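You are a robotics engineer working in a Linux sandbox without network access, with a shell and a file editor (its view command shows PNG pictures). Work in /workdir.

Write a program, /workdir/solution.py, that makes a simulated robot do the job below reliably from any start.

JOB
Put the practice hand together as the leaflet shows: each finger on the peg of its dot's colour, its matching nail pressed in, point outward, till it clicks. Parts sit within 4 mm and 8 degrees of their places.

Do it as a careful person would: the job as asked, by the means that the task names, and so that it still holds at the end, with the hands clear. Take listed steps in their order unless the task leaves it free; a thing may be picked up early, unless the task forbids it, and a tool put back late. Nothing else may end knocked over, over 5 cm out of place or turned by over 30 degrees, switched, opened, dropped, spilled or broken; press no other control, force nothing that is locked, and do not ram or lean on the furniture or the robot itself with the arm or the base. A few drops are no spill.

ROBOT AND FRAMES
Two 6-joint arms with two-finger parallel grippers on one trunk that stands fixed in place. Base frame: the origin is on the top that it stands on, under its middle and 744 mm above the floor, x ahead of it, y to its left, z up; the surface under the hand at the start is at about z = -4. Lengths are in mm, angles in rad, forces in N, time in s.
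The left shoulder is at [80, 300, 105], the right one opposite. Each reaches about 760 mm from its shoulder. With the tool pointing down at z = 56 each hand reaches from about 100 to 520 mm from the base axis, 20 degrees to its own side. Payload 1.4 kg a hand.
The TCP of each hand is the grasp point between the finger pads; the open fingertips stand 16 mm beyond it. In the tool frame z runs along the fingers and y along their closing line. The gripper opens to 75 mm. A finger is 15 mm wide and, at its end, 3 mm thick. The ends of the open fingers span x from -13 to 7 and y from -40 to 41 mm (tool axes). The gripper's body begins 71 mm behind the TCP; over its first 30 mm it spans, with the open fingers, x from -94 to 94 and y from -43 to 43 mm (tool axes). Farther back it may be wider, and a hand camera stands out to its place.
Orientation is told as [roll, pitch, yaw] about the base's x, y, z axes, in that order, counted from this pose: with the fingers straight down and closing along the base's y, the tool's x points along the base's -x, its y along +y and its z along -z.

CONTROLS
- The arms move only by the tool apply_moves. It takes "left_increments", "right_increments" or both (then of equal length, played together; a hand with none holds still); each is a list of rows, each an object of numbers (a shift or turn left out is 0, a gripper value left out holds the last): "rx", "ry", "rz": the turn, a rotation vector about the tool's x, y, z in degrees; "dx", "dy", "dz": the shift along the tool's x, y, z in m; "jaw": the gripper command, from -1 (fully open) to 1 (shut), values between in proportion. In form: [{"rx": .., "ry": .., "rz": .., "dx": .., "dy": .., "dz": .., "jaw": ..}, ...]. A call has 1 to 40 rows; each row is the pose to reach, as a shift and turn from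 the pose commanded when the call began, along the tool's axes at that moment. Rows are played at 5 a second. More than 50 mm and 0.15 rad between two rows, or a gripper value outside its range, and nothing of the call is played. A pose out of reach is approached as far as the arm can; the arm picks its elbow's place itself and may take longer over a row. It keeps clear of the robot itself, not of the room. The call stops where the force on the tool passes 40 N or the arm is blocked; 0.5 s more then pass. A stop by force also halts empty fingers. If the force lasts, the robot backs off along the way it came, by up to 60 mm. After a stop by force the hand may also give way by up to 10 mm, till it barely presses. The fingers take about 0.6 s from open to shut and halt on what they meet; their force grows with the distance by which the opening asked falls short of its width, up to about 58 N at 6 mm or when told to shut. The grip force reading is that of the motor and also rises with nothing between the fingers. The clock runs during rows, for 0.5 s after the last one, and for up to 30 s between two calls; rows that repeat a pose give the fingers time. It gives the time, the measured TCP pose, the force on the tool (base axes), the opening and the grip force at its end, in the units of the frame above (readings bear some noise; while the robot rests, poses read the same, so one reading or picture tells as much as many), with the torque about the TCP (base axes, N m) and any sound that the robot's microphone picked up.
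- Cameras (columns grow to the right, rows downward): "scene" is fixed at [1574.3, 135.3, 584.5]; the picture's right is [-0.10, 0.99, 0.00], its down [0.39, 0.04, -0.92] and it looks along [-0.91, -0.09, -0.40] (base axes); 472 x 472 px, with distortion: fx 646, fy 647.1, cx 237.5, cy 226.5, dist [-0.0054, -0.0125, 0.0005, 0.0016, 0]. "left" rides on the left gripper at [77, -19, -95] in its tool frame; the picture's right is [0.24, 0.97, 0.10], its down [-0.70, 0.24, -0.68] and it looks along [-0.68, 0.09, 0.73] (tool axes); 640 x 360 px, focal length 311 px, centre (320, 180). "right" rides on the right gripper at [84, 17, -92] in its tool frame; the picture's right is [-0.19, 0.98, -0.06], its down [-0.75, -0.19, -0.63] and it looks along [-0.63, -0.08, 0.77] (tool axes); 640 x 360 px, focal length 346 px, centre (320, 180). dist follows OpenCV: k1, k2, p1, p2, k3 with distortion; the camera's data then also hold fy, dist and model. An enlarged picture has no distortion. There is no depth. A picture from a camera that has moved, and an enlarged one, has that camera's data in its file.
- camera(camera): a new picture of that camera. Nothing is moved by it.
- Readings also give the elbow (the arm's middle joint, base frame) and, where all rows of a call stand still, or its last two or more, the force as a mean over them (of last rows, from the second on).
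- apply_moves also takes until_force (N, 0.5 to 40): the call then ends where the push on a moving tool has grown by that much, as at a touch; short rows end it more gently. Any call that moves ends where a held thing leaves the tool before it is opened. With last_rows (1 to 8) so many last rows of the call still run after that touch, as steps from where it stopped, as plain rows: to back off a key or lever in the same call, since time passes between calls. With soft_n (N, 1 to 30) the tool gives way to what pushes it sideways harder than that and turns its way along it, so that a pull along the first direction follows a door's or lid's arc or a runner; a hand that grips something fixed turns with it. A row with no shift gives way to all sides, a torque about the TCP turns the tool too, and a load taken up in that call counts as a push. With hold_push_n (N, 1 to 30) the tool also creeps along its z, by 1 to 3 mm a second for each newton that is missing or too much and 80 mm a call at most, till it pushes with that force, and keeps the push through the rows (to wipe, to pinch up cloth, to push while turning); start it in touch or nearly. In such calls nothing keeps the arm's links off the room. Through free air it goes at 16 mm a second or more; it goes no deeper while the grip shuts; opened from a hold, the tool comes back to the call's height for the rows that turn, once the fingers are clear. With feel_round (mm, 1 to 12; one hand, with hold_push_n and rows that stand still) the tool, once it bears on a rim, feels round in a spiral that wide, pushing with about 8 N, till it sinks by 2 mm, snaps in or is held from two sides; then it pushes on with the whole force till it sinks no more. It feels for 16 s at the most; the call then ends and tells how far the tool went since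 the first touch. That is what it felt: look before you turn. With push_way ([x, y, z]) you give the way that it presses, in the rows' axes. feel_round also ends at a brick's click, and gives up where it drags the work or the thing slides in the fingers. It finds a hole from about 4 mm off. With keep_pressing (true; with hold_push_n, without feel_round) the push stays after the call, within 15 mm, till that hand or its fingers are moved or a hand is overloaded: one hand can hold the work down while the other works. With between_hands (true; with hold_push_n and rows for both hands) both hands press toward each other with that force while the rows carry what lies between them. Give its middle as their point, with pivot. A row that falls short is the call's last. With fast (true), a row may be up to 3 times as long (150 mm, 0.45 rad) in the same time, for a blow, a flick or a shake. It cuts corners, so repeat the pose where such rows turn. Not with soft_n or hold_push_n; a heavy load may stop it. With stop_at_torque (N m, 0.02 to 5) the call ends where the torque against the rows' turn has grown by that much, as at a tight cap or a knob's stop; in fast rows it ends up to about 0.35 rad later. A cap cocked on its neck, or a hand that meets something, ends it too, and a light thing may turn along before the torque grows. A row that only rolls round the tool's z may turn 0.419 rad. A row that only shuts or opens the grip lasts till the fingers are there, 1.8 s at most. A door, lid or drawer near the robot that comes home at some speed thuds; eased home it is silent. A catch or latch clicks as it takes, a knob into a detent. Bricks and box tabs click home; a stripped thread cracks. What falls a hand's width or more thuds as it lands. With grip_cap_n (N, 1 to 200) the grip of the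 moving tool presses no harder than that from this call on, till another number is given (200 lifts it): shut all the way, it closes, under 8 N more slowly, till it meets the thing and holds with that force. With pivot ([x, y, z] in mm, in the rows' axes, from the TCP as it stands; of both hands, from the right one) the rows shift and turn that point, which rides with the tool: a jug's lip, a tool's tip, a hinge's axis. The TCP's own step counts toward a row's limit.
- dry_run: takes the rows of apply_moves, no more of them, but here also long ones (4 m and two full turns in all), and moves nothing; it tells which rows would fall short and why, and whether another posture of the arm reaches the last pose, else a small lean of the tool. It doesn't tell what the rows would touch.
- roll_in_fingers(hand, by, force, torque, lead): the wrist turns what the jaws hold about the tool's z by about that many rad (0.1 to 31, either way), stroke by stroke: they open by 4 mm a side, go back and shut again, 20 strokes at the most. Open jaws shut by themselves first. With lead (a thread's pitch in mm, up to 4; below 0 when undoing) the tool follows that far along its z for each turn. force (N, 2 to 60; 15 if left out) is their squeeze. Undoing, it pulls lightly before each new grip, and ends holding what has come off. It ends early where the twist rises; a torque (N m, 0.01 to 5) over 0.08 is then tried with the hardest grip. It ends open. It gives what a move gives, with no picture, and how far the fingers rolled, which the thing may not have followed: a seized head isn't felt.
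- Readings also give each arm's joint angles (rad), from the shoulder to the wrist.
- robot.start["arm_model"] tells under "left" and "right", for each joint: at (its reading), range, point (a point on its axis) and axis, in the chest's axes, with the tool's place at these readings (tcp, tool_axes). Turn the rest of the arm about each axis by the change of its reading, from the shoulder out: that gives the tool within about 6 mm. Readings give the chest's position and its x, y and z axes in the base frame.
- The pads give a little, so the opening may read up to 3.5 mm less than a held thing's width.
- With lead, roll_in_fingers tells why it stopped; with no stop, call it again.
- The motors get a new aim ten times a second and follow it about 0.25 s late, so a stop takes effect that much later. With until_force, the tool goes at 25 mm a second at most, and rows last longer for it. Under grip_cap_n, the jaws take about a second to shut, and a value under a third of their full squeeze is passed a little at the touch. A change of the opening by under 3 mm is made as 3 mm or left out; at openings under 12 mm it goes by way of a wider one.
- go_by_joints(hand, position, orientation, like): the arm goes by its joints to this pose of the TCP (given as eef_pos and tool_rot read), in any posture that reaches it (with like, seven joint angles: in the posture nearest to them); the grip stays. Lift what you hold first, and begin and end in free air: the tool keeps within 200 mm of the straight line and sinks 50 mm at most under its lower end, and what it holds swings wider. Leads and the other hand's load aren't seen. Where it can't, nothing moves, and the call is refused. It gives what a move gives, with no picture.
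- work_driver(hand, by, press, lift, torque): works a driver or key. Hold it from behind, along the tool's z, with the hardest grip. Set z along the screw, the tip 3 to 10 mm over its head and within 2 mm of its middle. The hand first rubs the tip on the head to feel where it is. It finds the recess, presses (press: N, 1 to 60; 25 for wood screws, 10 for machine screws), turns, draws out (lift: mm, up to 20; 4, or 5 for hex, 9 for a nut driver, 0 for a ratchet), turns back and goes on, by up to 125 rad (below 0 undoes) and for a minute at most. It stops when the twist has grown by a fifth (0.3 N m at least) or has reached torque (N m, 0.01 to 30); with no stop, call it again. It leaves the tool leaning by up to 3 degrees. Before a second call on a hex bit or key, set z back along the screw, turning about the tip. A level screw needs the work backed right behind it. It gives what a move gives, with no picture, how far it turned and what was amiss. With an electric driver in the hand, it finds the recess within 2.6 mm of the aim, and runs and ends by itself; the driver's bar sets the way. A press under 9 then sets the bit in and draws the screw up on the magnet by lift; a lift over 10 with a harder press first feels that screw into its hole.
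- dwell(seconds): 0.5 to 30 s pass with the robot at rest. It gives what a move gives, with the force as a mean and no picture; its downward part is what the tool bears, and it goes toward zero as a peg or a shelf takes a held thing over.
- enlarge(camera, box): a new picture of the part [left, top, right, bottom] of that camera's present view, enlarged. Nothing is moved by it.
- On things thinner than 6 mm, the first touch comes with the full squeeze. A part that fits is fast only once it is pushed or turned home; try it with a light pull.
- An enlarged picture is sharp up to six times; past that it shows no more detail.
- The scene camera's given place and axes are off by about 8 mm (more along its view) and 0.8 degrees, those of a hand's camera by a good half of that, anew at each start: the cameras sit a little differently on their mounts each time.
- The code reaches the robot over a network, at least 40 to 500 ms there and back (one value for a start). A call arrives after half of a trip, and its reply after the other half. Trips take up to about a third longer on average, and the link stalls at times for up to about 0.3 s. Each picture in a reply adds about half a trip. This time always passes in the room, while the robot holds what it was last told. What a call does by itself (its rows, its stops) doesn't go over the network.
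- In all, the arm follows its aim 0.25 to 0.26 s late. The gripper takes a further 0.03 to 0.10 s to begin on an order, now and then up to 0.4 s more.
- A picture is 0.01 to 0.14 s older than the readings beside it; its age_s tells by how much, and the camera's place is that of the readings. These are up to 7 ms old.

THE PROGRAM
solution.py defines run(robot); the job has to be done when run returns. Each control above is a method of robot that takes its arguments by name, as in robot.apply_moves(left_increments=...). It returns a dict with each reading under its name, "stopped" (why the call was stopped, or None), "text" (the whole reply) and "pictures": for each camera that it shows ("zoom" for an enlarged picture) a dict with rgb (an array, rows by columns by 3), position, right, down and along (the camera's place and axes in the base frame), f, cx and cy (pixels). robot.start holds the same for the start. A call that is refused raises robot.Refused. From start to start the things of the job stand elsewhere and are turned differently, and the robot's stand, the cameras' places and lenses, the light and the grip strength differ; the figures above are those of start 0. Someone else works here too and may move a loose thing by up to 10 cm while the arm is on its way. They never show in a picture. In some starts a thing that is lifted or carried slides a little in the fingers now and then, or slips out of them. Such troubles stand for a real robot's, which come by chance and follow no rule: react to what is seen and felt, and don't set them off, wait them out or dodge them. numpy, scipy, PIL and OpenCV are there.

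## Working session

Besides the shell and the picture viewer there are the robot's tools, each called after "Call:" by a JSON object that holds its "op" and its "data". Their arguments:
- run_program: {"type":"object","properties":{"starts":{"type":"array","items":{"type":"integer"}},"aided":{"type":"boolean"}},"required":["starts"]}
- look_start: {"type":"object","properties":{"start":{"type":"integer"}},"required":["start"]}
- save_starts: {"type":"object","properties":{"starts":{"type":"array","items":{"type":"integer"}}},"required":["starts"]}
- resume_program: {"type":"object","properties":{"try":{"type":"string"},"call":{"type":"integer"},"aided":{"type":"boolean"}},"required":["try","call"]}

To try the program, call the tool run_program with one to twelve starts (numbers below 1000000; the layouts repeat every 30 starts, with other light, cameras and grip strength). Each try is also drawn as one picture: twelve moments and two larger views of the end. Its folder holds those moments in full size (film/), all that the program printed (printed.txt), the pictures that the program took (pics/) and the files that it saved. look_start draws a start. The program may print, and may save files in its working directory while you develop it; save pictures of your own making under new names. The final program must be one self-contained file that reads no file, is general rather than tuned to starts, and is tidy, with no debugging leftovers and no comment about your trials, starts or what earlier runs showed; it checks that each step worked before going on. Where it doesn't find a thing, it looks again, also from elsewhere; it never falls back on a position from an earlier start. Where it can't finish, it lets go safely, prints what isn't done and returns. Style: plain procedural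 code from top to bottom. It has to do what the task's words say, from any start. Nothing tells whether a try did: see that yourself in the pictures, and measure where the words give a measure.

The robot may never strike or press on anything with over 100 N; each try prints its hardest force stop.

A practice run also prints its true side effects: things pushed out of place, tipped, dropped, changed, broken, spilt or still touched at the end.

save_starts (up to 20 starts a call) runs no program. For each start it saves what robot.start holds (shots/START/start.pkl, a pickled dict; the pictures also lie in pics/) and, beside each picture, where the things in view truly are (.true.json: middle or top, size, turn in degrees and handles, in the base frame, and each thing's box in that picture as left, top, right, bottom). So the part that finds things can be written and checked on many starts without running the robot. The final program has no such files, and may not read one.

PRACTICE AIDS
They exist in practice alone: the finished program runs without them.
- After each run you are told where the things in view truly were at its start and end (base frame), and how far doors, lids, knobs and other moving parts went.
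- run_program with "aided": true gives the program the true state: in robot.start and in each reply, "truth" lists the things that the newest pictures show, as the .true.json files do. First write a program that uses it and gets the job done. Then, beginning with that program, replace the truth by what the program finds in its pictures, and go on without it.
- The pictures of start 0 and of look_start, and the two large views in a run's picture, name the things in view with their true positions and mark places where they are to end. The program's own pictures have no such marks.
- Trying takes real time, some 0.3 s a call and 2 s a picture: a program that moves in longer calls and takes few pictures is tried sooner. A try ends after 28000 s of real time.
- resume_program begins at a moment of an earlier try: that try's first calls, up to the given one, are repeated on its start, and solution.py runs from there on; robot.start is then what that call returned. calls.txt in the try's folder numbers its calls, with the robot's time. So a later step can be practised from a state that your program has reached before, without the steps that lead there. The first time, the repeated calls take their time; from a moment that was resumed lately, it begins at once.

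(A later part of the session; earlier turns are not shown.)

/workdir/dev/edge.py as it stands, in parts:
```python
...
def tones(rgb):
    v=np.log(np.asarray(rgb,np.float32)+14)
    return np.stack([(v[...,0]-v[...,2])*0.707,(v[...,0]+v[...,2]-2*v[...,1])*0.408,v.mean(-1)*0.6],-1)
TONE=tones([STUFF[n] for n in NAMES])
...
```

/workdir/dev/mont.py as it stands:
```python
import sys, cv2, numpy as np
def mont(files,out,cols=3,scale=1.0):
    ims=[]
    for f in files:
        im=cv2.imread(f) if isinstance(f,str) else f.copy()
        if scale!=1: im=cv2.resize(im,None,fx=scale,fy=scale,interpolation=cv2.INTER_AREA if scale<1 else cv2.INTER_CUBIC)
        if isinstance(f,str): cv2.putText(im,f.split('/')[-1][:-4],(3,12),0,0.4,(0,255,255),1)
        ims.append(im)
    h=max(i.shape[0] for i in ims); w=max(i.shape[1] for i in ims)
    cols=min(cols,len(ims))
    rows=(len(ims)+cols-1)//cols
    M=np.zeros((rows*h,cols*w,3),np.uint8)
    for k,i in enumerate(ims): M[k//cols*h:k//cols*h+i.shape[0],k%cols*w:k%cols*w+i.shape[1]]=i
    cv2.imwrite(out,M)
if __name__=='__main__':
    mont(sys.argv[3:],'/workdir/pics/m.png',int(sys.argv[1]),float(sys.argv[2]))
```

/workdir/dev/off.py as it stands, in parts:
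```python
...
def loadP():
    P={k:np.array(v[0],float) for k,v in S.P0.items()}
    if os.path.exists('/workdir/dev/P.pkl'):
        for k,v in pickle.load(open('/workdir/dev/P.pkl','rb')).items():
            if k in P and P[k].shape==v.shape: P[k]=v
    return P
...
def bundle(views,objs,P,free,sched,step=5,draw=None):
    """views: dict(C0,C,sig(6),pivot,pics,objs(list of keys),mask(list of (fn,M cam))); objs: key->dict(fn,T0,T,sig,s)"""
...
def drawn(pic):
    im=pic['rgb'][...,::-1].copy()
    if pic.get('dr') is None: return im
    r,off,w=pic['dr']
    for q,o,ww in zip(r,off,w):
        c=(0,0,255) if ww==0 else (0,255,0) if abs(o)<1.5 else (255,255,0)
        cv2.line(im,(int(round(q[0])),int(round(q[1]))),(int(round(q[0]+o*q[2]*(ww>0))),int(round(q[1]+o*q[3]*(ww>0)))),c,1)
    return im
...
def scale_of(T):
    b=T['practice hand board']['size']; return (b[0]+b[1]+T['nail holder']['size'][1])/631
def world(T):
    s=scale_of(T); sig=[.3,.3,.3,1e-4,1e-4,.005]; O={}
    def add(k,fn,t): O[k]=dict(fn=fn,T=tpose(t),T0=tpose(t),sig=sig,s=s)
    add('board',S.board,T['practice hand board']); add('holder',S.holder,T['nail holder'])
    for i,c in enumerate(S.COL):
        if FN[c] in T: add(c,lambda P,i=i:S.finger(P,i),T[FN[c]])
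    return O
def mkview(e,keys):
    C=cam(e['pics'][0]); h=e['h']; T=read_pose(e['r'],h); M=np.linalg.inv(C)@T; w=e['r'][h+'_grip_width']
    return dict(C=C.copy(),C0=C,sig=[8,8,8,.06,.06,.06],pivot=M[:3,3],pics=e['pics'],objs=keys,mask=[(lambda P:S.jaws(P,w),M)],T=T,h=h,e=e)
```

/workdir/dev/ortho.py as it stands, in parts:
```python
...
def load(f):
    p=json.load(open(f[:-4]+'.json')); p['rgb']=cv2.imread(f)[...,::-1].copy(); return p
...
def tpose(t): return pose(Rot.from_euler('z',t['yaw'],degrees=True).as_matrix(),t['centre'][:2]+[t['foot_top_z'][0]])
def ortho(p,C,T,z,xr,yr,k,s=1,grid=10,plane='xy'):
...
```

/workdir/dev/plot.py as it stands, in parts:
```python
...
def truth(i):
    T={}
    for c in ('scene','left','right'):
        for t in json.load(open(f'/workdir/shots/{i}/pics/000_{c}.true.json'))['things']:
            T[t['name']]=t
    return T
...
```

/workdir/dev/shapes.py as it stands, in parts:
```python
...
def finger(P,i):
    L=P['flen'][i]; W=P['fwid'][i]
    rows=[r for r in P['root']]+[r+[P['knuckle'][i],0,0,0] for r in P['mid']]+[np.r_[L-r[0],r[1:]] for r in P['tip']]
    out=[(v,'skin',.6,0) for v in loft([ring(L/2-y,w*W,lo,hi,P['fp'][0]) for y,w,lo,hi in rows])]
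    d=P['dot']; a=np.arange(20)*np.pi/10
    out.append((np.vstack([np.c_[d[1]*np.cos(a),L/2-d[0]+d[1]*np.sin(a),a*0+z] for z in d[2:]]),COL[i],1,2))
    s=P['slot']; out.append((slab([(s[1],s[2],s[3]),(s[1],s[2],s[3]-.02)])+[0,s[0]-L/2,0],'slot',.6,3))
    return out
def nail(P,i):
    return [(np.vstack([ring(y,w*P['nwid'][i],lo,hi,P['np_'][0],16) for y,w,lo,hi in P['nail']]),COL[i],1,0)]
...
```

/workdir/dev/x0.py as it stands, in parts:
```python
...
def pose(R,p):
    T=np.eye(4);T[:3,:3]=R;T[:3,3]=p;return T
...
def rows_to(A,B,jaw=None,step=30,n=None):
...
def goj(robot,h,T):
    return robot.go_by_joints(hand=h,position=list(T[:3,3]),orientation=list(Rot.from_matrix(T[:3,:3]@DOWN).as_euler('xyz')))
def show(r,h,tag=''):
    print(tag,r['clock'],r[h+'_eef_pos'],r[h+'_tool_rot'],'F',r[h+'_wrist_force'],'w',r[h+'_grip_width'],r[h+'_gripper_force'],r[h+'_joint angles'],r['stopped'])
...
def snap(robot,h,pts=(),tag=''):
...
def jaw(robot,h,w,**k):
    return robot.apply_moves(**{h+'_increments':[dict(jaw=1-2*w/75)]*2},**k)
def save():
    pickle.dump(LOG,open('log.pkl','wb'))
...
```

View /workdir/pics/m.png

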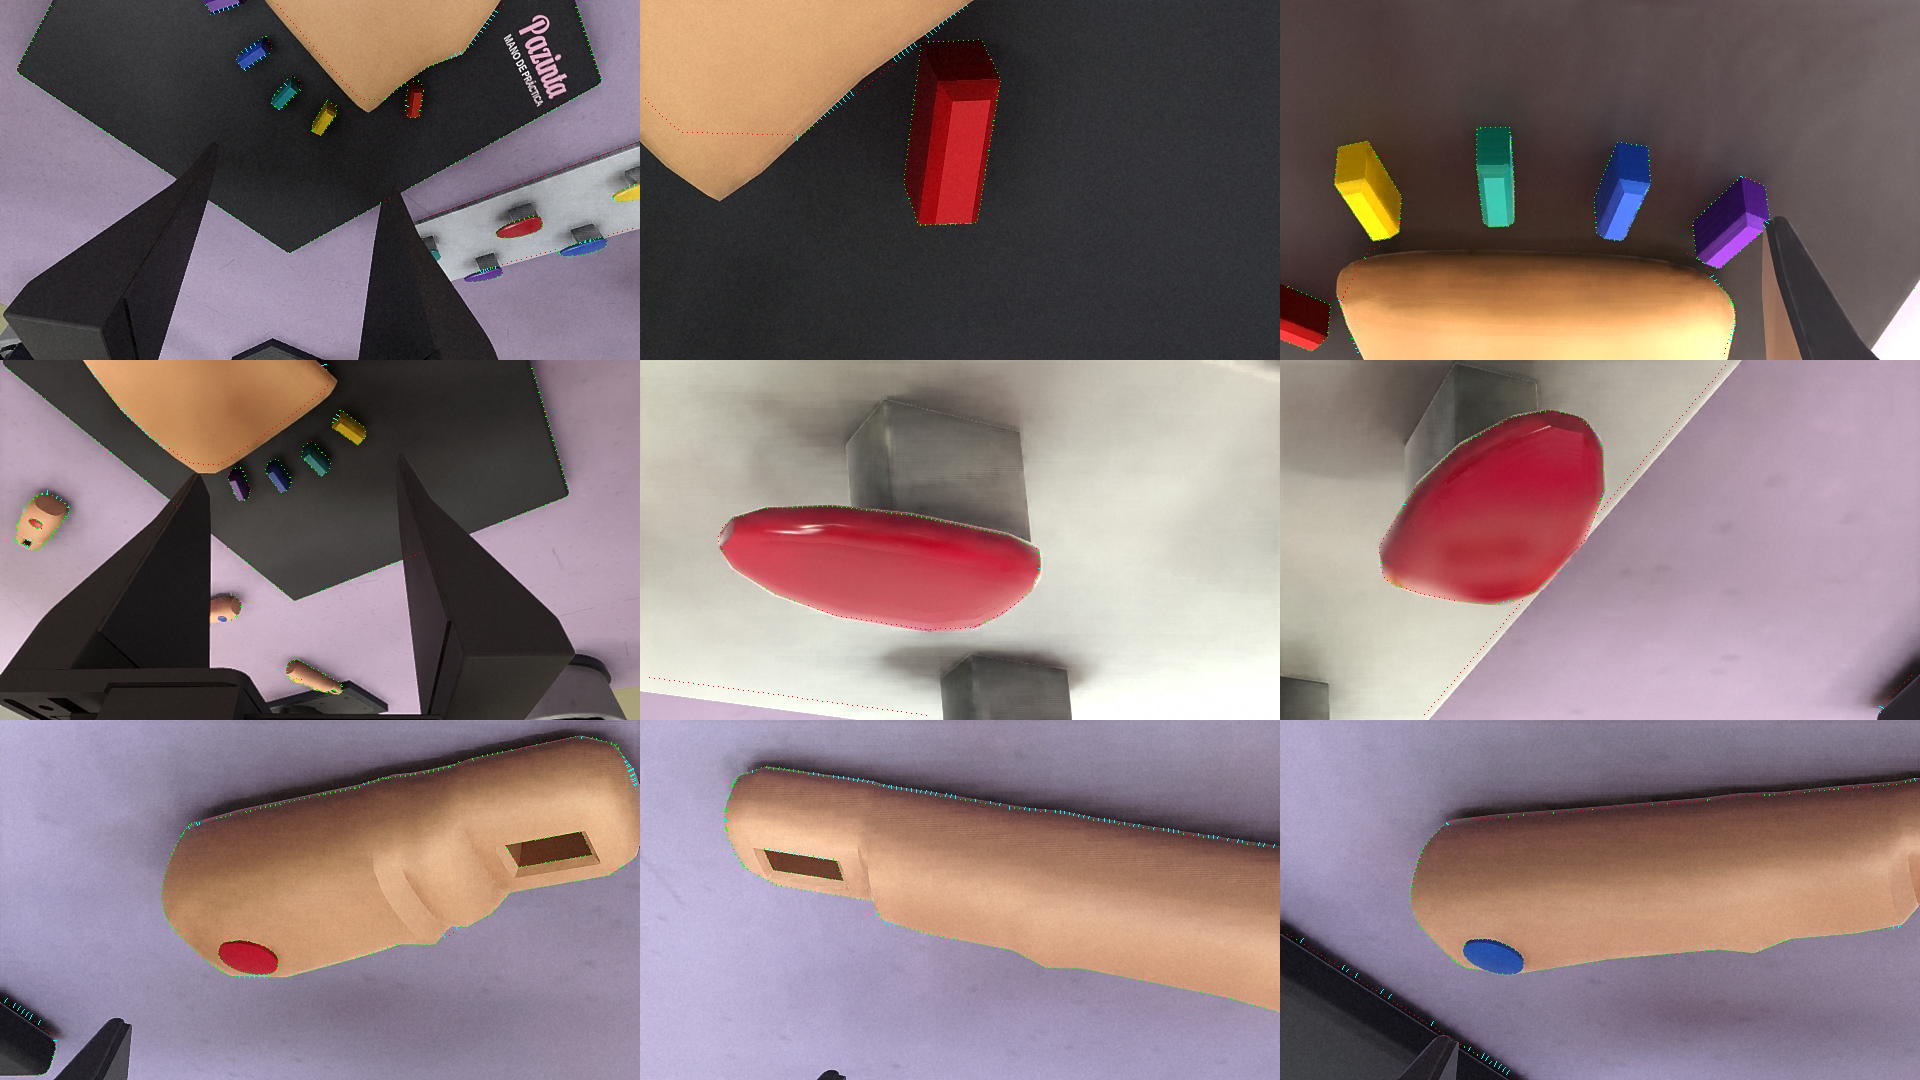

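```bash
cd /workdir; cat > dev/t.py <<'E'
from off import *
import edge
P=loadP()
L=pickle.load(open('runs/006_start4/log.pkl','rb'))
s=scale_of(truth(4)); ims=[]
def th(e,n): return [t for t in e['r']['truth'] if t['name']==n][0]
for k in (9,10):
    e=L[k]; t=th(e,'practice ring finger'); print(t)
    R=Rot.from_euler('x',-75 if k==9 else -90,degrees=True).as_matrix()@Rot.from_euler('z',90,degrees=True).as_matrix()
    T=pose(R,np.array(t['centre'])-R[:,2]*10)
    O={'f':dict(fn=lambda P:S.finger(P,3),T=T.copy(),T0=T,sig=[.1,.1,.1,.001,.001,.001],s=s)}
    v=mkview(e,['f']); v['pics']=e['pics'][:1]
    bundle([v],O,P,[],[30,25,20,15,10,8,5,3]); v['pics']=e['pics']; bundle([v],O,P,[],[3,2,1])
    ims+=[drawn(e['pics'][0]),ortho(e['pics'][1 if k==9 else 0],v['C'],O['f']['T']@pose(Rot.from_euler('z',90,degrees=True).as_matrix(),[0,43*s,0]),0,(-60,4),(-18,18),10,s,5)]
e=L[11]; t=th(e,'red false nail'); print(t)
R=Rot.from_euler('x',75,degrees=True).as_matrix()@Rot.from_euler('z',-90,degrees=True).as_matrix(); T=pose(R,np.array(t['centre'])-R[:,2]*4.6)
edge.TONE[0]=edge.tones([70,70,70])
O={'f':dict(fn=lambda P:S.nail(P,0),T=T.copy(),T0=T,sig=[.1,.1,.1,.2,.1,.1],s=s)}
v=mkview(e,['f']); v['pics']=e['pics'][:1]; v['mask']=[]
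bundle([v],O,P,[],[30,25,20,15,10,8,5,3]); v['pics']=e['pics']; bundle([v],O,P,[],[3,2,1,1])
for z in (0,5): ims+=[ortho(e['pics'][1],v['C'],O['f']['T']@pose(Rot.from_euler('z',90,degrees=True).as_matrix(),[0,0,0]),z,(-16,16),(-9,9),20,s,2)]
ims+=[drawn(p) for p in e['pics']]
mont(ims,'pics/m.png',2,1)
E
time python3 dev/t.py
```

```text
{'name': 'practice ring finger', 'centre': [307.0, 33.0, 193.0], 'size': [18.0, 87.0, 20.0], 'yaw': 109.0, 'tilt': 74, 'foot_top_z': [179.0, 208.0]}
reach 3 n 75 med mm 0.227 p90 1.499
reach 1 n 330 med mm 0.091 p90 0.485
{'name': 'practice ring finger', 'centre': [282.0, 36.0, 199.0], 'size': [18.0, 87.0, 20.0], 'yaw': 175.0, 'tilt': 89, 'foot_top_z': [186.0, 212.0]}
reach 3 n 51 med mm 0.221 p90 0.698
reach 1 n 242 med mm 0.093 p90 0.350
{'name': 'red false nail', 'centre': [307.0, -31.0, 188.0], 'size': [17.0, 30.0, 9.0], 'yaw': -92.0, 'tilt': 75, 'foot_top_z': [178.0, 197.0]}
reach 3 n 30 med mm 0.226 p90 0.801
reach 1 n 156 med mm 0.046 p90 0.216
real	0m0.823s
user	0m0.945s
sys	0m0.084s
```

View /workdir/pics/m.png

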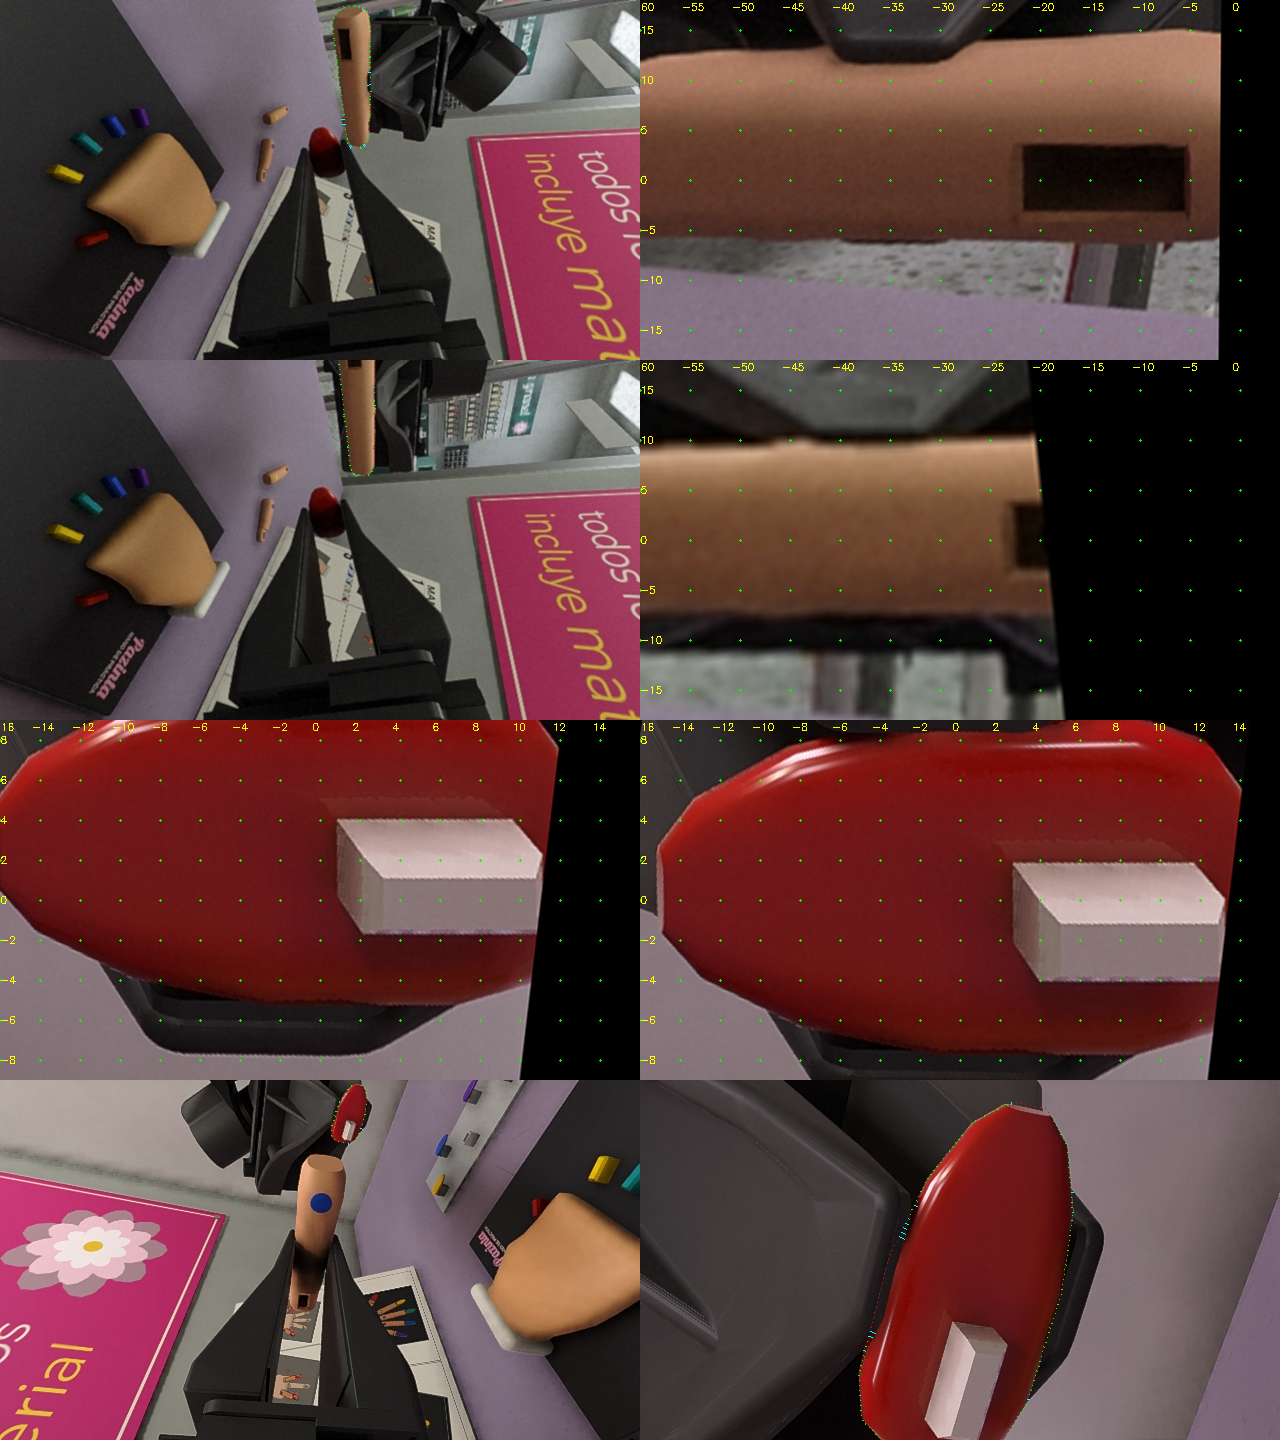

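```bash
cd /workdir
cat dev/x0.py dev/kin.py > solution.py; cat >> solution.py <<'E'
CMD={}
def mv(robot,h,B,step=15,**k):
    r=robot.apply_moves(**{h+'_increments':rows_to(CMD[h],B,step=step)},**k); CMD[h]=B.copy(); show(r,h,str(B[:3,3].round(1))); extra(r); return r
def extra(r):
    x=[l for l in r['text'].split('\n') if not l.startswith(('left_','right_','chest','head','clock','left joints','right joints'))]
    if x: print('   >>',x,[k for k in r if not k.startswith(('left','right'))])
def rel(robot,h,d,**k):
    B=CMD[h].copy(); B[:3,3]+=d; return mv(robot,h,B,**k)
def tr(robot,n):
    t=[t for t in robot.camera(camera='scene')['truth'] if t['name']==n][0]; print('   T',t['name'],t['centre'],t['yaw'],t['tilt'],t['foot_top_z']); return t
def loc(t,x,y):
    a=np.radians(t['yaw']); return np.array([t['centre'][0]+x*np.cos(a)-y*np.sin(a),t['centre'][1]+x*np.sin(a)+y*np.cos(a)])
def servo(robot,h,n,y,goal,yaw,z):
    for k in range(4):
        t=tr(robot,n); e=goal-loc(t,0,y)
        B=CMD[h].copy(); B[:3,3]+=np.r_[e,z-t['foot_top_z'][0]]; B[:3,:3]=Rot.from_euler('z',yaw-t['yaw'],degrees=True).as_matrix()@B[:3,:3]
        print('err',e)
        if k and np.abs(e).max()<0.8: break
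        mv(robot,h,B)
def run(robot):
    s=1.007; F='practice index finger'; B=tr(robot,'practice hand board')
    h='left'; t=tr(robot,F); g=loc(t,0,26.5*s)
    CMD[h]=P(*g,90,-110); goj(robot,h,CMD[h]); jaw(robot,h,40); rel(robot,h,[0,0,-77]); show(jaw(robot,h,0),h); rel(robot,h,[0,0,80]); tr(robot,F)
    goal=loc(B,22.4*s,-6.6*s); mv(robot,h,P(*goal,90,21),step=30); rel(robot,h,[0,0,-40])
    servo(robot,h,F,26.5*s,goal,-69,17); snap(robot,h,[(np.r_[goal,20],40)])
    for k in range(10): rel(robot,h,[0,0,-2.5]); tr(robot,F)
    snap(robot,h,[(np.r_[goal,10],40)])
    r=robot.apply_moves(left_increments=[dict(dz=0)]*10,hold_push_n=25); show(r,h); extra(r); tr(robot,F)
    jaw(robot,h,28); rel(robot,h,[0,0,80]); f=tr(robot,F); snap(robot,h); goj(robot,h,P(300,250,120))
    h='right'; N='yellow false nail'; t=tr(robot,N); g=loc(t,0,7*s)
    CMD[h]=P(*g,90,-2); goj(robot,h,CMD[h]); jaw(robot,h,30); rel(robot,h,[0,3,-64]); show(jaw(robot,h,0),h); rel(robot,h,[0,0,70]); tr(robot,N)
    goal=loc(f,0,-31.5*s); mv(robot,h,P(*goal,90,21),step=30); rel(robot,h,[0,0,-40])
    servo(robot,h,N,7*s,goal,f['yaw'],18); snap(robot,h,[(np.r_[goal,20],20)])
    for k in range(8): rel(robot,h,[0,0,-2.5]); tr(robot,N)
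    snap(robot,h,[(np.r_[goal,15],20)])
    r=robot.apply_moves(right_increments=[dict(dz=0)]*10,hold_push_n=25); show(r,h); extra(r); tr(robot,N)
    jaw(robot,h,28); rel(robot,h,[0,0,80]); tr(robot,N); snap(robot,h,[(np.r_[goal,15],20)])
    for N,y in (('red false nail',-380),('purple false nail',-420)):
        t=tr(robot,N); g=loc(t,0,7*s)
        CMD[h]=P(*g,100,-2); goj(robot,h,CMD[h]); jaw(robot,h,30); rel(robot,h,[0,3,-74]); show(jaw(robot,h,0),h); rel(robot,h,[0,0,50]); tr(robot,N)
        mv(robot,h,P(300,y,70),step=30); rel(robot,h,[0,0,-45]); t=tr(robot,N); rel(robot,h,[0,0,-8-t['foot_top_z'][0]]); tr(robot,N)
        jaw(robot,h,30); rel(robot,h,[0,0,30]); tr(robot,N); snap(robot,h,[((300,y,-4),20)]); rel(robot,h,[0,0,60])
    save()
E
```

```text
(no output)
```

Call:
{"op": "run_program", "data": {"starts": [4], "aided": true}}

```text
start 4: the program ran to its end; ended at 99 s after 132 calls; force stops 1, the hardest at 82 N; side effects: none; picture: runs/008_start4/film.png
truly, at the start (base frame, mm): practice hand board middle [311.0, -25.0, 18.0], turned -88.0 degrees; practice thumb middle [120.0, 206.0, 1.0], turned 124.0 degrees; practice index finger middle [452.0, 256.0, 1.0], turned 160.0 degrees; practice middle finger middle [202.0, 315.0, 1.0], turned -95.0 degrees; practice ring finger middle [344.0, 143.0, 1.0], turned 37.0 degrees; practice little finger middle [479.0, 166.0, 1.0], turned 30.0 degrees; red false nail middle [341.0, -229.0, 9.0], turned -92.0 degrees; yellow false nail middle [413.0, -231.0, 9.0], turned -92.0 degrees; teal false nail middle [268.0, -226.0, 9.0], turned -92.0 degrees; blue false nail middle [375.0, -277.0, 9.0], turned -92.0 degrees; purple false nail middle [303.0, -275.0, 9.0],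 turned -92.0 degrees; nail holder middle [344.0, -252.0, 0.0], turned -92.0 degrees; leaflet middle [639.0, 7.0, 127.0], turned -90.0 degrees
truly, at the end (base frame, mm): practice hand board middle [311.0, -25.0, 18.0], turned -88.0 degrees; practice thumb middle [120.0, 206.0, 1.0], turned 124.0 degrees; practice index finger middle [280.0, -58.0, 21.0], turned -71.0 degrees; practice middle finger middle [202.0, 315.0, 1.0], turned -95.0 degrees; practice ring finger middle [344.0, 143.0, 1.0], turned 37.0 degrees; practice little finger middle [479.0, 166.0, 1.0], turned 30.0 degrees; red false nail middle [341.0, -235.0, 9.0], turned -94.0 degrees; yellow false nail middle [413.0, -240.0, 9.0], turned -93.0 degrees; teal false nail middle [268.0, -229.0, 9.0], turned -94.0 degrees; blue false nail middle [373.0, -284.0, 9.0], turned -94.0 degrees; purple false nail middle [293.0, -415.0, -5.0], turned -89.0 degrees; nail holder middle [343.0, -258.0, 0.0], turned -94.0 degrees; leaflet middle [639.0, 7.0, 127.0], turned -90.0 degrees
 0.93, 1.567, 0.099] None
   >> ['stops so far: 1, the hardest at 82 N'] ['stopped', 'text', 'clock', 'chest position', 'chest axes', 'head pan, tilt', 'stops so far', 'truth', 'pictures']
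 88.7 [307.8, -278.1, 27.2] [0.003, -0.002, -0.033] F [1.1, -0.3, 2.0] w 12.2 53.8 [0.068, 0.15, 0.0, 2.061, 0.927, 1.567, 0.101] None
[ 308.  -276.5   76. ] 90.1 [307.0, -276.9, 72.3] [0.004, 0.007, -0.037] F [1.6, -1.2, -1.5] w 12.2 54.3 [0.072, 0.103, 0.0, 1.929, 1.115, 1.567, 0.108] None
   >> ['stops so far: 1, the hardest at 82 N'] ['stopped', 'text', 'clock', 'chest position', 'chest axes', 'head pan, tilt', 'stops so far', 'truth', 'pictures']
   T purple false nail [301.0, -278.0, 54.0] -90.0 1 [49.0, 59.0]
[ 300. -420.   70.] 91.8 [299.7, -417.6, 67.6] [-0.002, 0.001, 0.0] F [-0.8, 1.4, -1.1] w 12.2 53.6 [-0.393, 0.159, 0.0, 1.883, 1.101, 1.573, -0.393] None
   >> ['stops so far: 1, the hardest at 82 N'] ['stopped', 'text', 'clock', 'chest position', 'chest axes', 'head pan, tilt', 'stops so far', 'truth', 'pictures']
[ 300. -420.   25.] 93.0 [301.2, -419.9, 26.9] [-0.003, -0.004, -0.002] F [1.2, -0.2, 1.3] w 12.2 53.9 [-0.396, 0.211, 0.0, 1.99, 0.935, 1.573, -0.396] None
   >> ['stops so far: 1, the hardest at 82 N'] ['stopped', 'text', 'clock', 'chest position', 'chest axes', 'head pan, tilt', 'stops so far', 'truth', 'pictures']
   T purple false nail [295.0, -415.0, 9.0] -88.0 1 [4.0, 13.0]
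[ 300. -420.   13.] 93.9 [300.5, -420.2, 14.5] [-0.003, -0.002, -0.002] F [1.5, 0.4, 1.6] w 12.2 53.7 [-0.398, 0.229, 0.0, 2.023, 0.888, 1.573, -0.398] None
   >> ['stops so far: 1, the hardest at 82 N'] ['stopped', 'text', 'clock', 'chest position', 'chest axes', 'head pan, tilt', 'stops so far', 'truth', 'pictures']
   T purple false nail [295.0, -415.0, -3.0] -88.0 1 [-8.0, 1.0]
[ 300. -420.   43.] 96.2 [298.5, -419.0, 39.2] [-0.002, 0.004, -0.002] F [-0.6, 0.6, -1.7] w 30.1 0.1 [-0.398, 0.188, 0.0, 1.965, 0.99, 1.573, -0.396] None
   >> ['stops so far: 1, the hardest at 82 N'] ['stopped', 'text', 'clock', 'chest position', 'chest axes', 'head pan, tilt', 'stops so far', 'truth', 'pictures']
   T purple false nail [293.0, -415.0, -5.0] -89.0 15 [-13.0, 3.0]
[ 300. -420.  103.] 99.1 [299.3, -418.1, 99.8] [0.0, 0.005, 0.002] F [-2.7, 1.3, -2.3] w 30.1 0.1 [-0.394, 0.141, 0.0, 1.775, 1.229, 1.573, -0.394] None
   >> ['stops so far: 1, the hardest at 82 N'] ['stopped', 'text', 'clock', 'chest position', 'chest axes', 'head pan, tilt', 'stops so far', 'truth', 'pictures']
```

```bash
cd /workdir; sed -E "s/\['stopped', 'text'.*//; s/\[[-0-9., ]*\] (None|[a-z].*)$/\1/" runs/008_start4/printed.txt | grep -v "^   >> \['stops so far: 1, the hardest at 82 N'\] $" | cut -c1-200 | head -75; python3 dev/mont.py 3 0.8 $(ls runs/008_start4/pics/*zoom.png)
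```

```text
   T practice hand board [311.0, -25.0, 18.0] -88.0 0 [-9.0, 44.0]
   T practice index finger [452.0, 256.0, 1.0] 160.0 0 [-9.0, 11.0]
[442.9 230.9  13. ] 4.5 [443.6, 230.5, 17.0] [0.005, -0.005, -1.918] F w 40.0 0.1 [0.29, 0.492, 0.0, 1.642, 1.004, 1.566, -1.627] None
 5.7 [443.6, 230.4, 16.3] [0.007, 0.002, -1.916] F w 17.6 53.7 [0.291, 0.492, 0.0, 1.646, 0.997, 1.571, -1.623] None
[442.9 230.9  93. ] 7.5 [441.9, 231.5, 88.7] [-0.009, 0.0, -1.917] F w 17.3 54.3 [0.291, 0.443, 0.0, 1.424, 1.283, 1.571, -1.625] None
   T practice index finger [444.0, 258.0, 74.0] 166.0 1 [64.0, 84.0]
[305.1 -47.8  90. ] 12.2 [306.3, -46.4, 90.5] [-0.005, 0.002, 0.365] F w 17.3 54.2 [0.855, 0.679, 0.0, 1.052, 1.407, 1.567, 1.22] None
[305.1 -47.8  50. ] 13.4 [306.4, -47.2, 52.4] [-0.007, 0.002, 0.366] F w 17.3 54.1 [0.855, 0.679, 0.0, 1.203, 1.253, 1.567, 1.222] None
   T practice index finger [290.0, -51.0, 34.0] -64.0 2 [23.0, 44.0]
err [-8.83969887 -8.47316128]
[296.3 -56.2  44. ] 14.3 [297.7, -55.0, 47.2] [-0.009, -0.002, 0.286] F w 17.3 54.4 [0.885, 0.693, 0.0, 1.199, 1.239, 1.569, 1.171] None
   T practice index finger [281.0, -57.0, 28.0] -68.0 2 [17.0, 39.0]
err [-0.5972951  -0.77157229]
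[296.3 -56.2  41.5] 16.5 [298.2, -55.9, 43.3] [-0.007, -0.002, 0.286] F w 17.3 54.1 [0.887, 0.7, 0.0, 1.203, 1.232, 1.569, 1.173] None
   T practice index finger [281.0, -58.0, 24.0] -68.0 2 [14.0, 35.0]
[296.3 -56.2  39. ] 17.4 [298.3, -56.0, 43.1] [-0.007, -0.002, 0.286] F w 17.3 53.8 [0.887, 0.7, 0.0, 1.203, 1.23, 1.569, 1.173] None
   T practice index finger [281.0, -58.0, 24.0] -68.0 2 [14.0, 35.0]
[296.3 -56.2  36.5] 18.3 [298.3, -56.0, 43.0] [-0.007, -0.002, 0.286] F w 17.3 54.3 [0.887, 0.7, 0.0, 1.203, 1.23, 1.569, 1.173] None
   T practice index finger [281.0, -58.0, 24.0] -68.0 2 [14.0, 35.0]
[296.3 -56.2  34. ] 19.2 [298.4, -55.5, 43.5] [-0.012, -0.003, 0.286] F w 17.3 53.5 [0.885, 0.695, 0.0, 1.211, 1.223, 1.569, 1.171] None
   T practice index finger [281.0, -58.0, 24.0] -68.0 2 [14.0, 35.0]
[296.3 -56.2  31.5] 20.1 [297.9, -55.8, 43.1] [-0.012, -0.003, 0.285] F w 17.3 54.1 [0.887, 0.695, 0.0, 1.213, 1.22, 1.569, 1.169] None
   T practice index finger [281.0, -58.0, 24.0] -68.0 2 [14.0, 35.0]
[296.3 -56.2  29. ] 21.0 [297.9, -55.9, 43.0] [-0.014, -0.003, 0.285] F w 17.3 54.6 [0.887, 0.695, 0.0, 1.213, 1.22, 1.569, 1.171] None
   T practice index finger [281.0, -58.0, 24.0] -68.0 2 [14.0, 35.0]
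[296.3 -56.2  26.5] 21.9 [297.7, -56.0, 42.8] [-0.016, -0.003, 0.285] F w 17.3 54.4 [0.887, 0.693, 0.0, 1.218, 1.215, 1.569, 1.171] None
   T practice index finger [281.0, -58.0, 24.0] -68.0 2 [14.0, 35.0]
[296.3 -56.2  24. ] 22.8 [297.7, -56.0, 42.7] [-0.017, -0.004, 0.285] F w 17.3 53.6 [0.887, 0.689, 0.0, 1.223, 1.211, 1.567, 1.171] None
   T practice index finger [281.0, -58.0, 24.0] -68.0 1 [14.0, 35.0]
[296.3 -56.2  21.5] 23.7 [297.5, -55.9, 42.7] [-0.026, -0.007, 0.283] F w 17.3 54.2 [0.887, 0.679, 0.0, 1.241, 1.194, 1.567, 1.169] None
   T practice index finger [281.0, -58.0, 24.0] -69.0 1 [14.0, 35.0]
[296.3 -56.2  19. ] 24.6 [297.6, -55.9, 42.7] [-0.03, -0.008, 0.283] F w 17.3 53.7 [0.887, 0.675, 0.0, 1.246, 1.19, 1.567, 1.168] None
   T practice index finger [281.0, -58.0, 24.0] -69.0 1 [14.0, 35.0]
 28.7 [296.9, -55.9, 40.9] [-0.056, 0.0, 0.281] F w 17.3 54.4 [0.881, 0.654, 0.0, 1.29, 1.147, 1.55, 1.162] None
   T practice index finger [281.0, -58.0, 25.0] -69.0 1 [14.0, 35.0]
[296.3 -56.2  99. ] 31.5 [296.9, -53.0, 97.0] [-0.036, 0.002, 0.283] F w 28.5 0.1 [0.878, 0.658, 0.0, 1.061, 1.389, 1.553, 1.161] None
   T practice index finger [280.0, -58.0, 21.0] -71.0 11 [4.0, 38.0]
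   T yellow false nail [413.0, -231.0, 9.0] -92.0 0 [5.0, 14.0]
[ 420.  -228.2   26. ] 38.0 [421.5, -230.0, 29.0] [0.005, -0.01, -0.033] F w 30.4 0.0 [0.166, 0.574, 0.0, 1.466, 1.091, 1.569, 0.199] None
 39.2 [422.6, -228.0, 31.8] [0.014, -0.014, -0.033] F w 0.0 37.0 [0.168, 0.571, 0.0, 1.459, 1.096, 1.56, 0.201] None
[ 420.  -228.2   96. ] 40.8 [418.1, -228.1, 92.8] [0.011, 0.007, -0.033] F w 0.0 37.3 [0.169, 0.546, 0.0, 1.257, 1.344, 1.56, 0.201] None
   T yellow false nail [413.0, -240.0, 9.0] -93.0 0 [5.0, 14.0]
[250.  -68.3  90. ] 43.1 [251.9, -68.3, 89.4] [-0.004, 0.009, 0.367] F w 0.0 37.7 [0.815, 0.274, 0.0, 1.656, 1.222, 1.569, 0.449] None
[250.  -68.3  50. ] 44.2 [251.5, -68.4, 52.6] [0.002, -0.002, 0.367] F w 0.0 37.3 [0.815, 0.29, 0.0, 1.784, 1.066, 1.569, 0.449] None
   T yellow false nail [413.0, -240.0, 9.0] -93.0 0 [5.0, 14.0]
err [-170.03166157  172.04173151]
[ 80.  103.7  63. ] 48.5 [81.8, 103.2, 64.0] [0.002, -0.003, 0.754] F w 0.0 37.1 [1.447, 0.668, 0.0, 1.175, 1.295, 1.571, 0.693] None
   T yellow false nail [413.0, -240.0, 9.0] -93.0 0 [5.0, 14.0]
err [-170.03166157  172.04173151]
[-90.1 275.8  76. ] 50.0 [52.3, 134.1, 66.0] [0.003, -0.005, 0.813] F w 0.0 36.8 [1.524, 0.824, 0.0, 0.899, 1.412, 1.571, 0.709] None
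   >> ['right hand out of reach, approached as far as the arm can: row 4 (row 4: the arm would meet the other arm; short by 15.0 mm and 0.017 rad)', 'stops so far: 1, the hardest at 82 N'] 
   T yellow false nail [413.0, -240.0, 9.0] -93.0 0 [5.0, 14.0]
err [-170.03166157  172.04173151]
[-260.1  447.8   89. ] 50.9 [52.2, 133.9, 65.9] [0.003, -0.005, 0.813] F w 0.0 37.4 [1.524, 0.824, 0.0, 0.899, 1.412, 1.571, 0.709] None
   >> ['right hand out of reach, approached as far as the arm can: row 1 (row 1: the arm would meet the other arm; short by 14.0 mm and 0.017 rad)', 'stops so far: 1, the hardest at 82 N'] 
   T yellow false nail [413.0, -240.0, 9.0] -93.0 0 [5.0, 14.0]
err [-170.03166157  172.04173151]
[-430.1  619.8  102. ] 51.8 [52.2, 133.9, 65.9] [0.003, -0.005, 0.813] F w 0.0 37.7 [1.524, 0.824, 0.0, 0.899, 1.412, 1.571, 0.709] None
   >> ['right hand out of reach, approached as far as the arm can: row 1 (row 1: the arm would meet the other arm; short by 15.0 mm and 0.017 rad)', 'stops so far: 1, the hardest at 82 N'] 
[-430.1  619.8   99.5] 53.9 [51.5, 133.0, 62.2] [0.0, 0.0, 0.815] F w 0.0 36.8 [1.524, 0.824, 0.0, 0.915, 1.403, 1.571, 0.709] None
   T yellow false nail [413.0, -240.0, 9.0] -93.0 0 [5.0, 14.0]
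[-430.1  619.8   97. ] 54.8 [51.3, 132.0, 58.5] [-0.004, 0.004, 0.815] F w 0.0 37.7 [1.524, 0.824, 0.0, 0.932, 1.391, 1.571, 0.71] None
   T yellow false nail [413.0, -240.0, 9.0] -93.0 0 [5.0, 14.0]
[-430.1  619.8   94.5] 55.7 [51.4, 132.6, 56.4] [-0.002, 0.002, 0.815] F w 0.0 36.8 [1.524, 0.824, 0.0, 0.939, 1.381, 1.571, 0.71] None
   T yellow false nail [413.0, -240.0, 9.0] -93.0 0 [5.0, 14.0]
[-430.1  619.8   92. ] 56.6 [50.4, 132.8, 53.6] [-0.002, 0.002, 0.815] F w 0.0 37.4 [1.527, 0.824, 0.0, 0.949, 1.37, 1.571, 0.71] None
   T yellow false nail [413.0, -240.0, 9.0] -93.0 0 [5.0, 14.0]
[-430.1  619.8   89.5] 57.5 [51.0, 131.9, 50.8] [-0.004, 0.004, 0.815] F w 0.0 37.8 [1.525, 0.824, 0.0, 0.962, 1.361, 1.571, 0.71] None
   T yellow false nail [413.0, -240.0, 9.0] -93.0 0 [5.0, 14.0]
[-430.1  619.8   87. ] 58.4 [50.7, 132.3, 48.7] [-0.002, 0.004, 0.815] F w 0.0 37.4 [1.525, 0.822, 0.0, 0.972, 1.351, 1.571, 0.71] None
   T yellow false nail [413.0, -240.0, 9.0] -93.0 0 [5.0, 14.0]
[-430.1  619.8   84.5] 59.3 [50.6, 132.9, 46.9] [0.0, 0.0, 0.815] F w 0.0 37.1 [1.525, 0.822, 0.0, 0.979, 1.34, 1.571, 0.71] None
   T yellow false nail [413.0, -240.0, 9.0] -93.0 0 [5.0, 14.0]
[-430.1  619.8   82. ] 60.2 [50.4, 132.2, 44.0] [-0.002, 0.004, 0.815] F w 0.0 37.0 [1.527, 0.822, 0.0, 0.991, 1.332, 1.571, 0.71] None
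   T yellow false nail [413.0, -240.0, 9.0] -93.0 0 [5.0, 14.0]
```

View /workdir/pics/m.png

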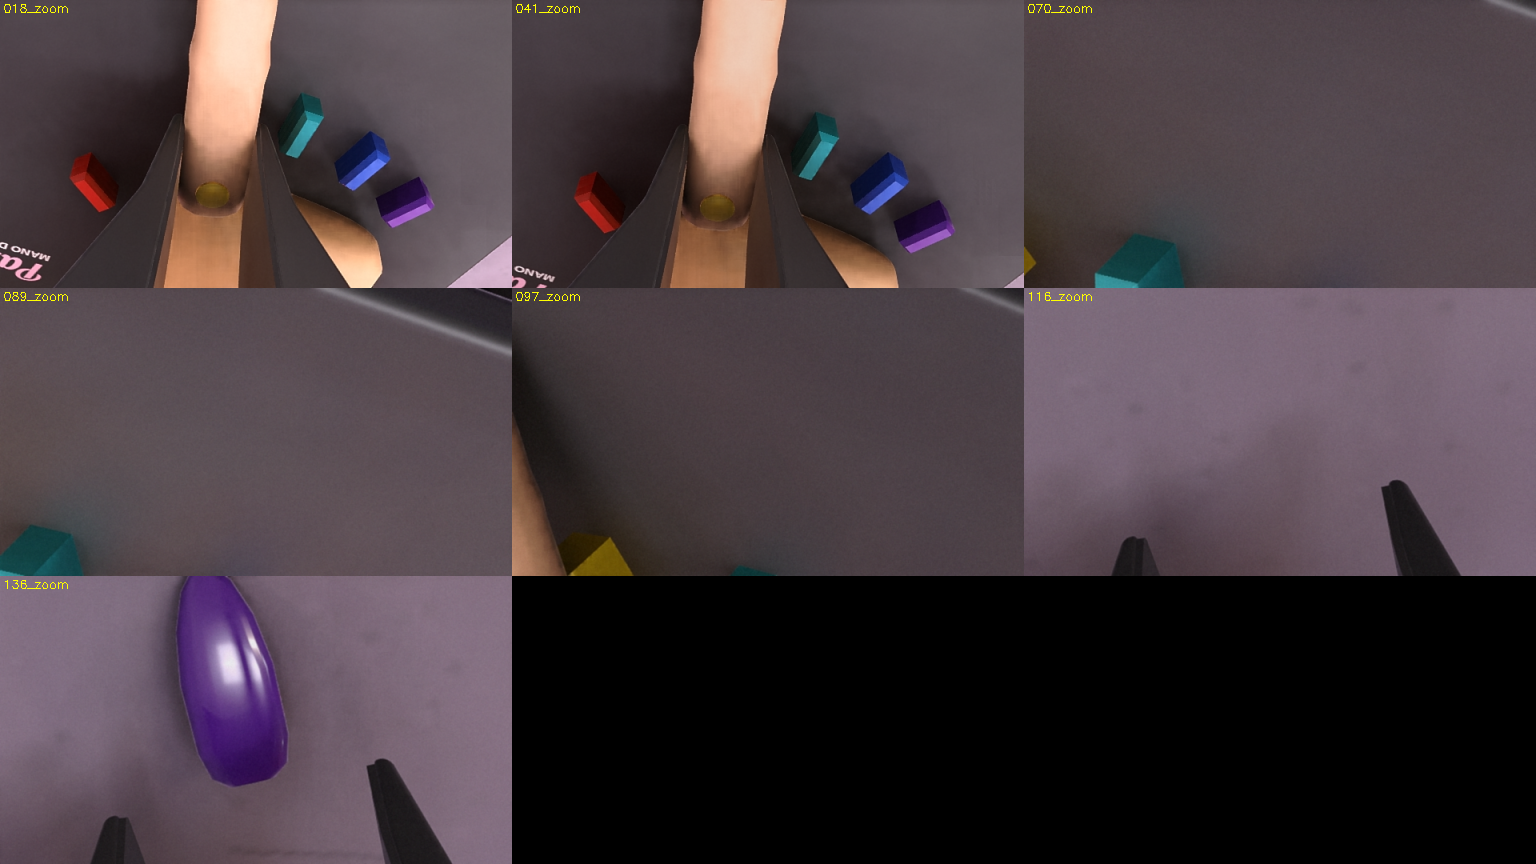

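```bash
cd /workdir; grep -E "^\[296.3|^ 28.7" runs/008_start4/printed.txt | sed 's/ w .*//'; cat > dev/t.py <<'E'
from off import *
P=loadP()
L=pickle.load(open('runs/008_start4/log.pkl','rb'))
ims=[]
for k in (0,1):
    O=world(truth(4)); s=O['board']['s']; O['board']['sig']=[.01]*3+[1e-4]*3
    T=tpose(dict(centre=[281,-57.5,0],yaw=-68.5,foot_top_z=[18 if k==0 else 14.5]))
    O['yellow'].update(T=T.copy(),T0=T,sig=[3,3,3,.03,.03,.03])
    e=L[k]; v=mkview(e,['board','yellow']); v['pics']=e['pics'][:1]
    bundle([v],O,P,[],[30,25,20,15,10,8,5,3]); v['pics']=e['pics']; bundle([v],O,P,[],[3,2,1,1])
    G=O['board']['T']@pose(Rot.from_euler('z',19,degrees=True).as_matrix(),np.r_[P['pegs'][1][:2],P['plate'][2]]*s)
    D=np.linalg.inv(G)@O['yellow']['T']; print(D@[0,26.5*s,0,1],np.degrees(Rot.from_matrix(D[:3,:3]).as_rotvec()))
    D=v['C']@np.linalg.inv(v['C0']); print((D@v['T'])[:3,3]-v['T'][:3,3],np.degrees(Rot.from_matrix(D[:3,:3]).as_rotvec()))
    ims+=[drawn(p) for p in e['pics']]
mont(ims,'pics/m.png',2,1)
E
time python3 dev/t.py
```

```text
[296.3 -56.2  44. ] 14.3 [297.7, -55.0, 47.2] [-0.009, -0.002, 0.286] F [-0.1, -0.3, 0.8]
[296.3 -56.2  41.5] 16.5 [298.2, -55.9, 43.3] [-0.007, -0.002, 0.286] F [0.9, -0.2, 0.9]
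[296.3 -56.2  39. ] 17.4 [298.3, -56.0, 43.1] [-0.007, -0.002, 0.286] F [-0.4, -0.1, 1.2]
[296.3 -56.2  36.5] 18.3 [298.3, -56.0, 43.0] [-0.007, -0.002, 0.286] F [1.3, -0.4, 3.6]
[296.3 -56.2  34. ] 19.2 [298.4, -55.5, 43.5] [-0.012, -0.003, 0.286] F [3.3, -3.1, 4.8]
[296.3 -56.2  31.5] 20.1 [297.9, -55.8, 43.1] [-0.012, -0.003, 0.285] F [2.9, -1.3, 7.0]
[296.3 -56.2  29. ] 21.0 [297.9, -55.9, 43.0] [-0.014, -0.003, 0.285] F [2.6, -2.4, 7.3]
[296.3 -56.2  26.5] 21.9 [297.7, -56.0, 42.8] [-0.016, -0.003, 0.285] F [3.5, -2.4, 8.4]
[296.3 -56.2  24. ] 22.8 [297.7, -56.0, 42.7] [-0.017, -0.004, 0.285] F [2.0, -3.0, 9.8]
[296.3 -56.2  21.5] 23.7 [297.5, -55.9, 42.7] [-0.026, -0.007, 0.283] F [1.1, -1.0, 9.1]
[296.3 -56.2  19. ] 24.6 [297.6, -55.9, 42.7] [-0.03, -0.008, 0.283] F [2.0, -2.1, 9.5]
 28.7 [296.9, -55.9, 40.9] [-0.056, 0.0, 0.281] F [1.6, 1.8, 20.6]
[296.3 -56.2  99. ] 31.5 [296.9, -53.0, 97.0] [-0.036, 0.002, 0.283] F [-0.6, 1.6, -0.6]
reach 3 n 319 med mm 0.056 p90 0.355
reach 1 n 606 med mm 0.044 p90 0.192
[ 0.39  0.13 17.75  1.  ] [0.14 0.44 0.85]
[-0.85 10.37 -2.1 ] [1.84 0.19 4.76]
reach 3 n 311 med mm 0.047 p90 0.258
reach 1 n 587 med mm 0.042 p90 0.150
[ 1.38 -0.16 14.09  1.  ] [0.01 0.27 0.6 ]
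[-0.79 10.71 -1.55] [1.79 0.25 4.75]
real	0m1.211s
user	0m2.272s
sys	0m0.032s
```

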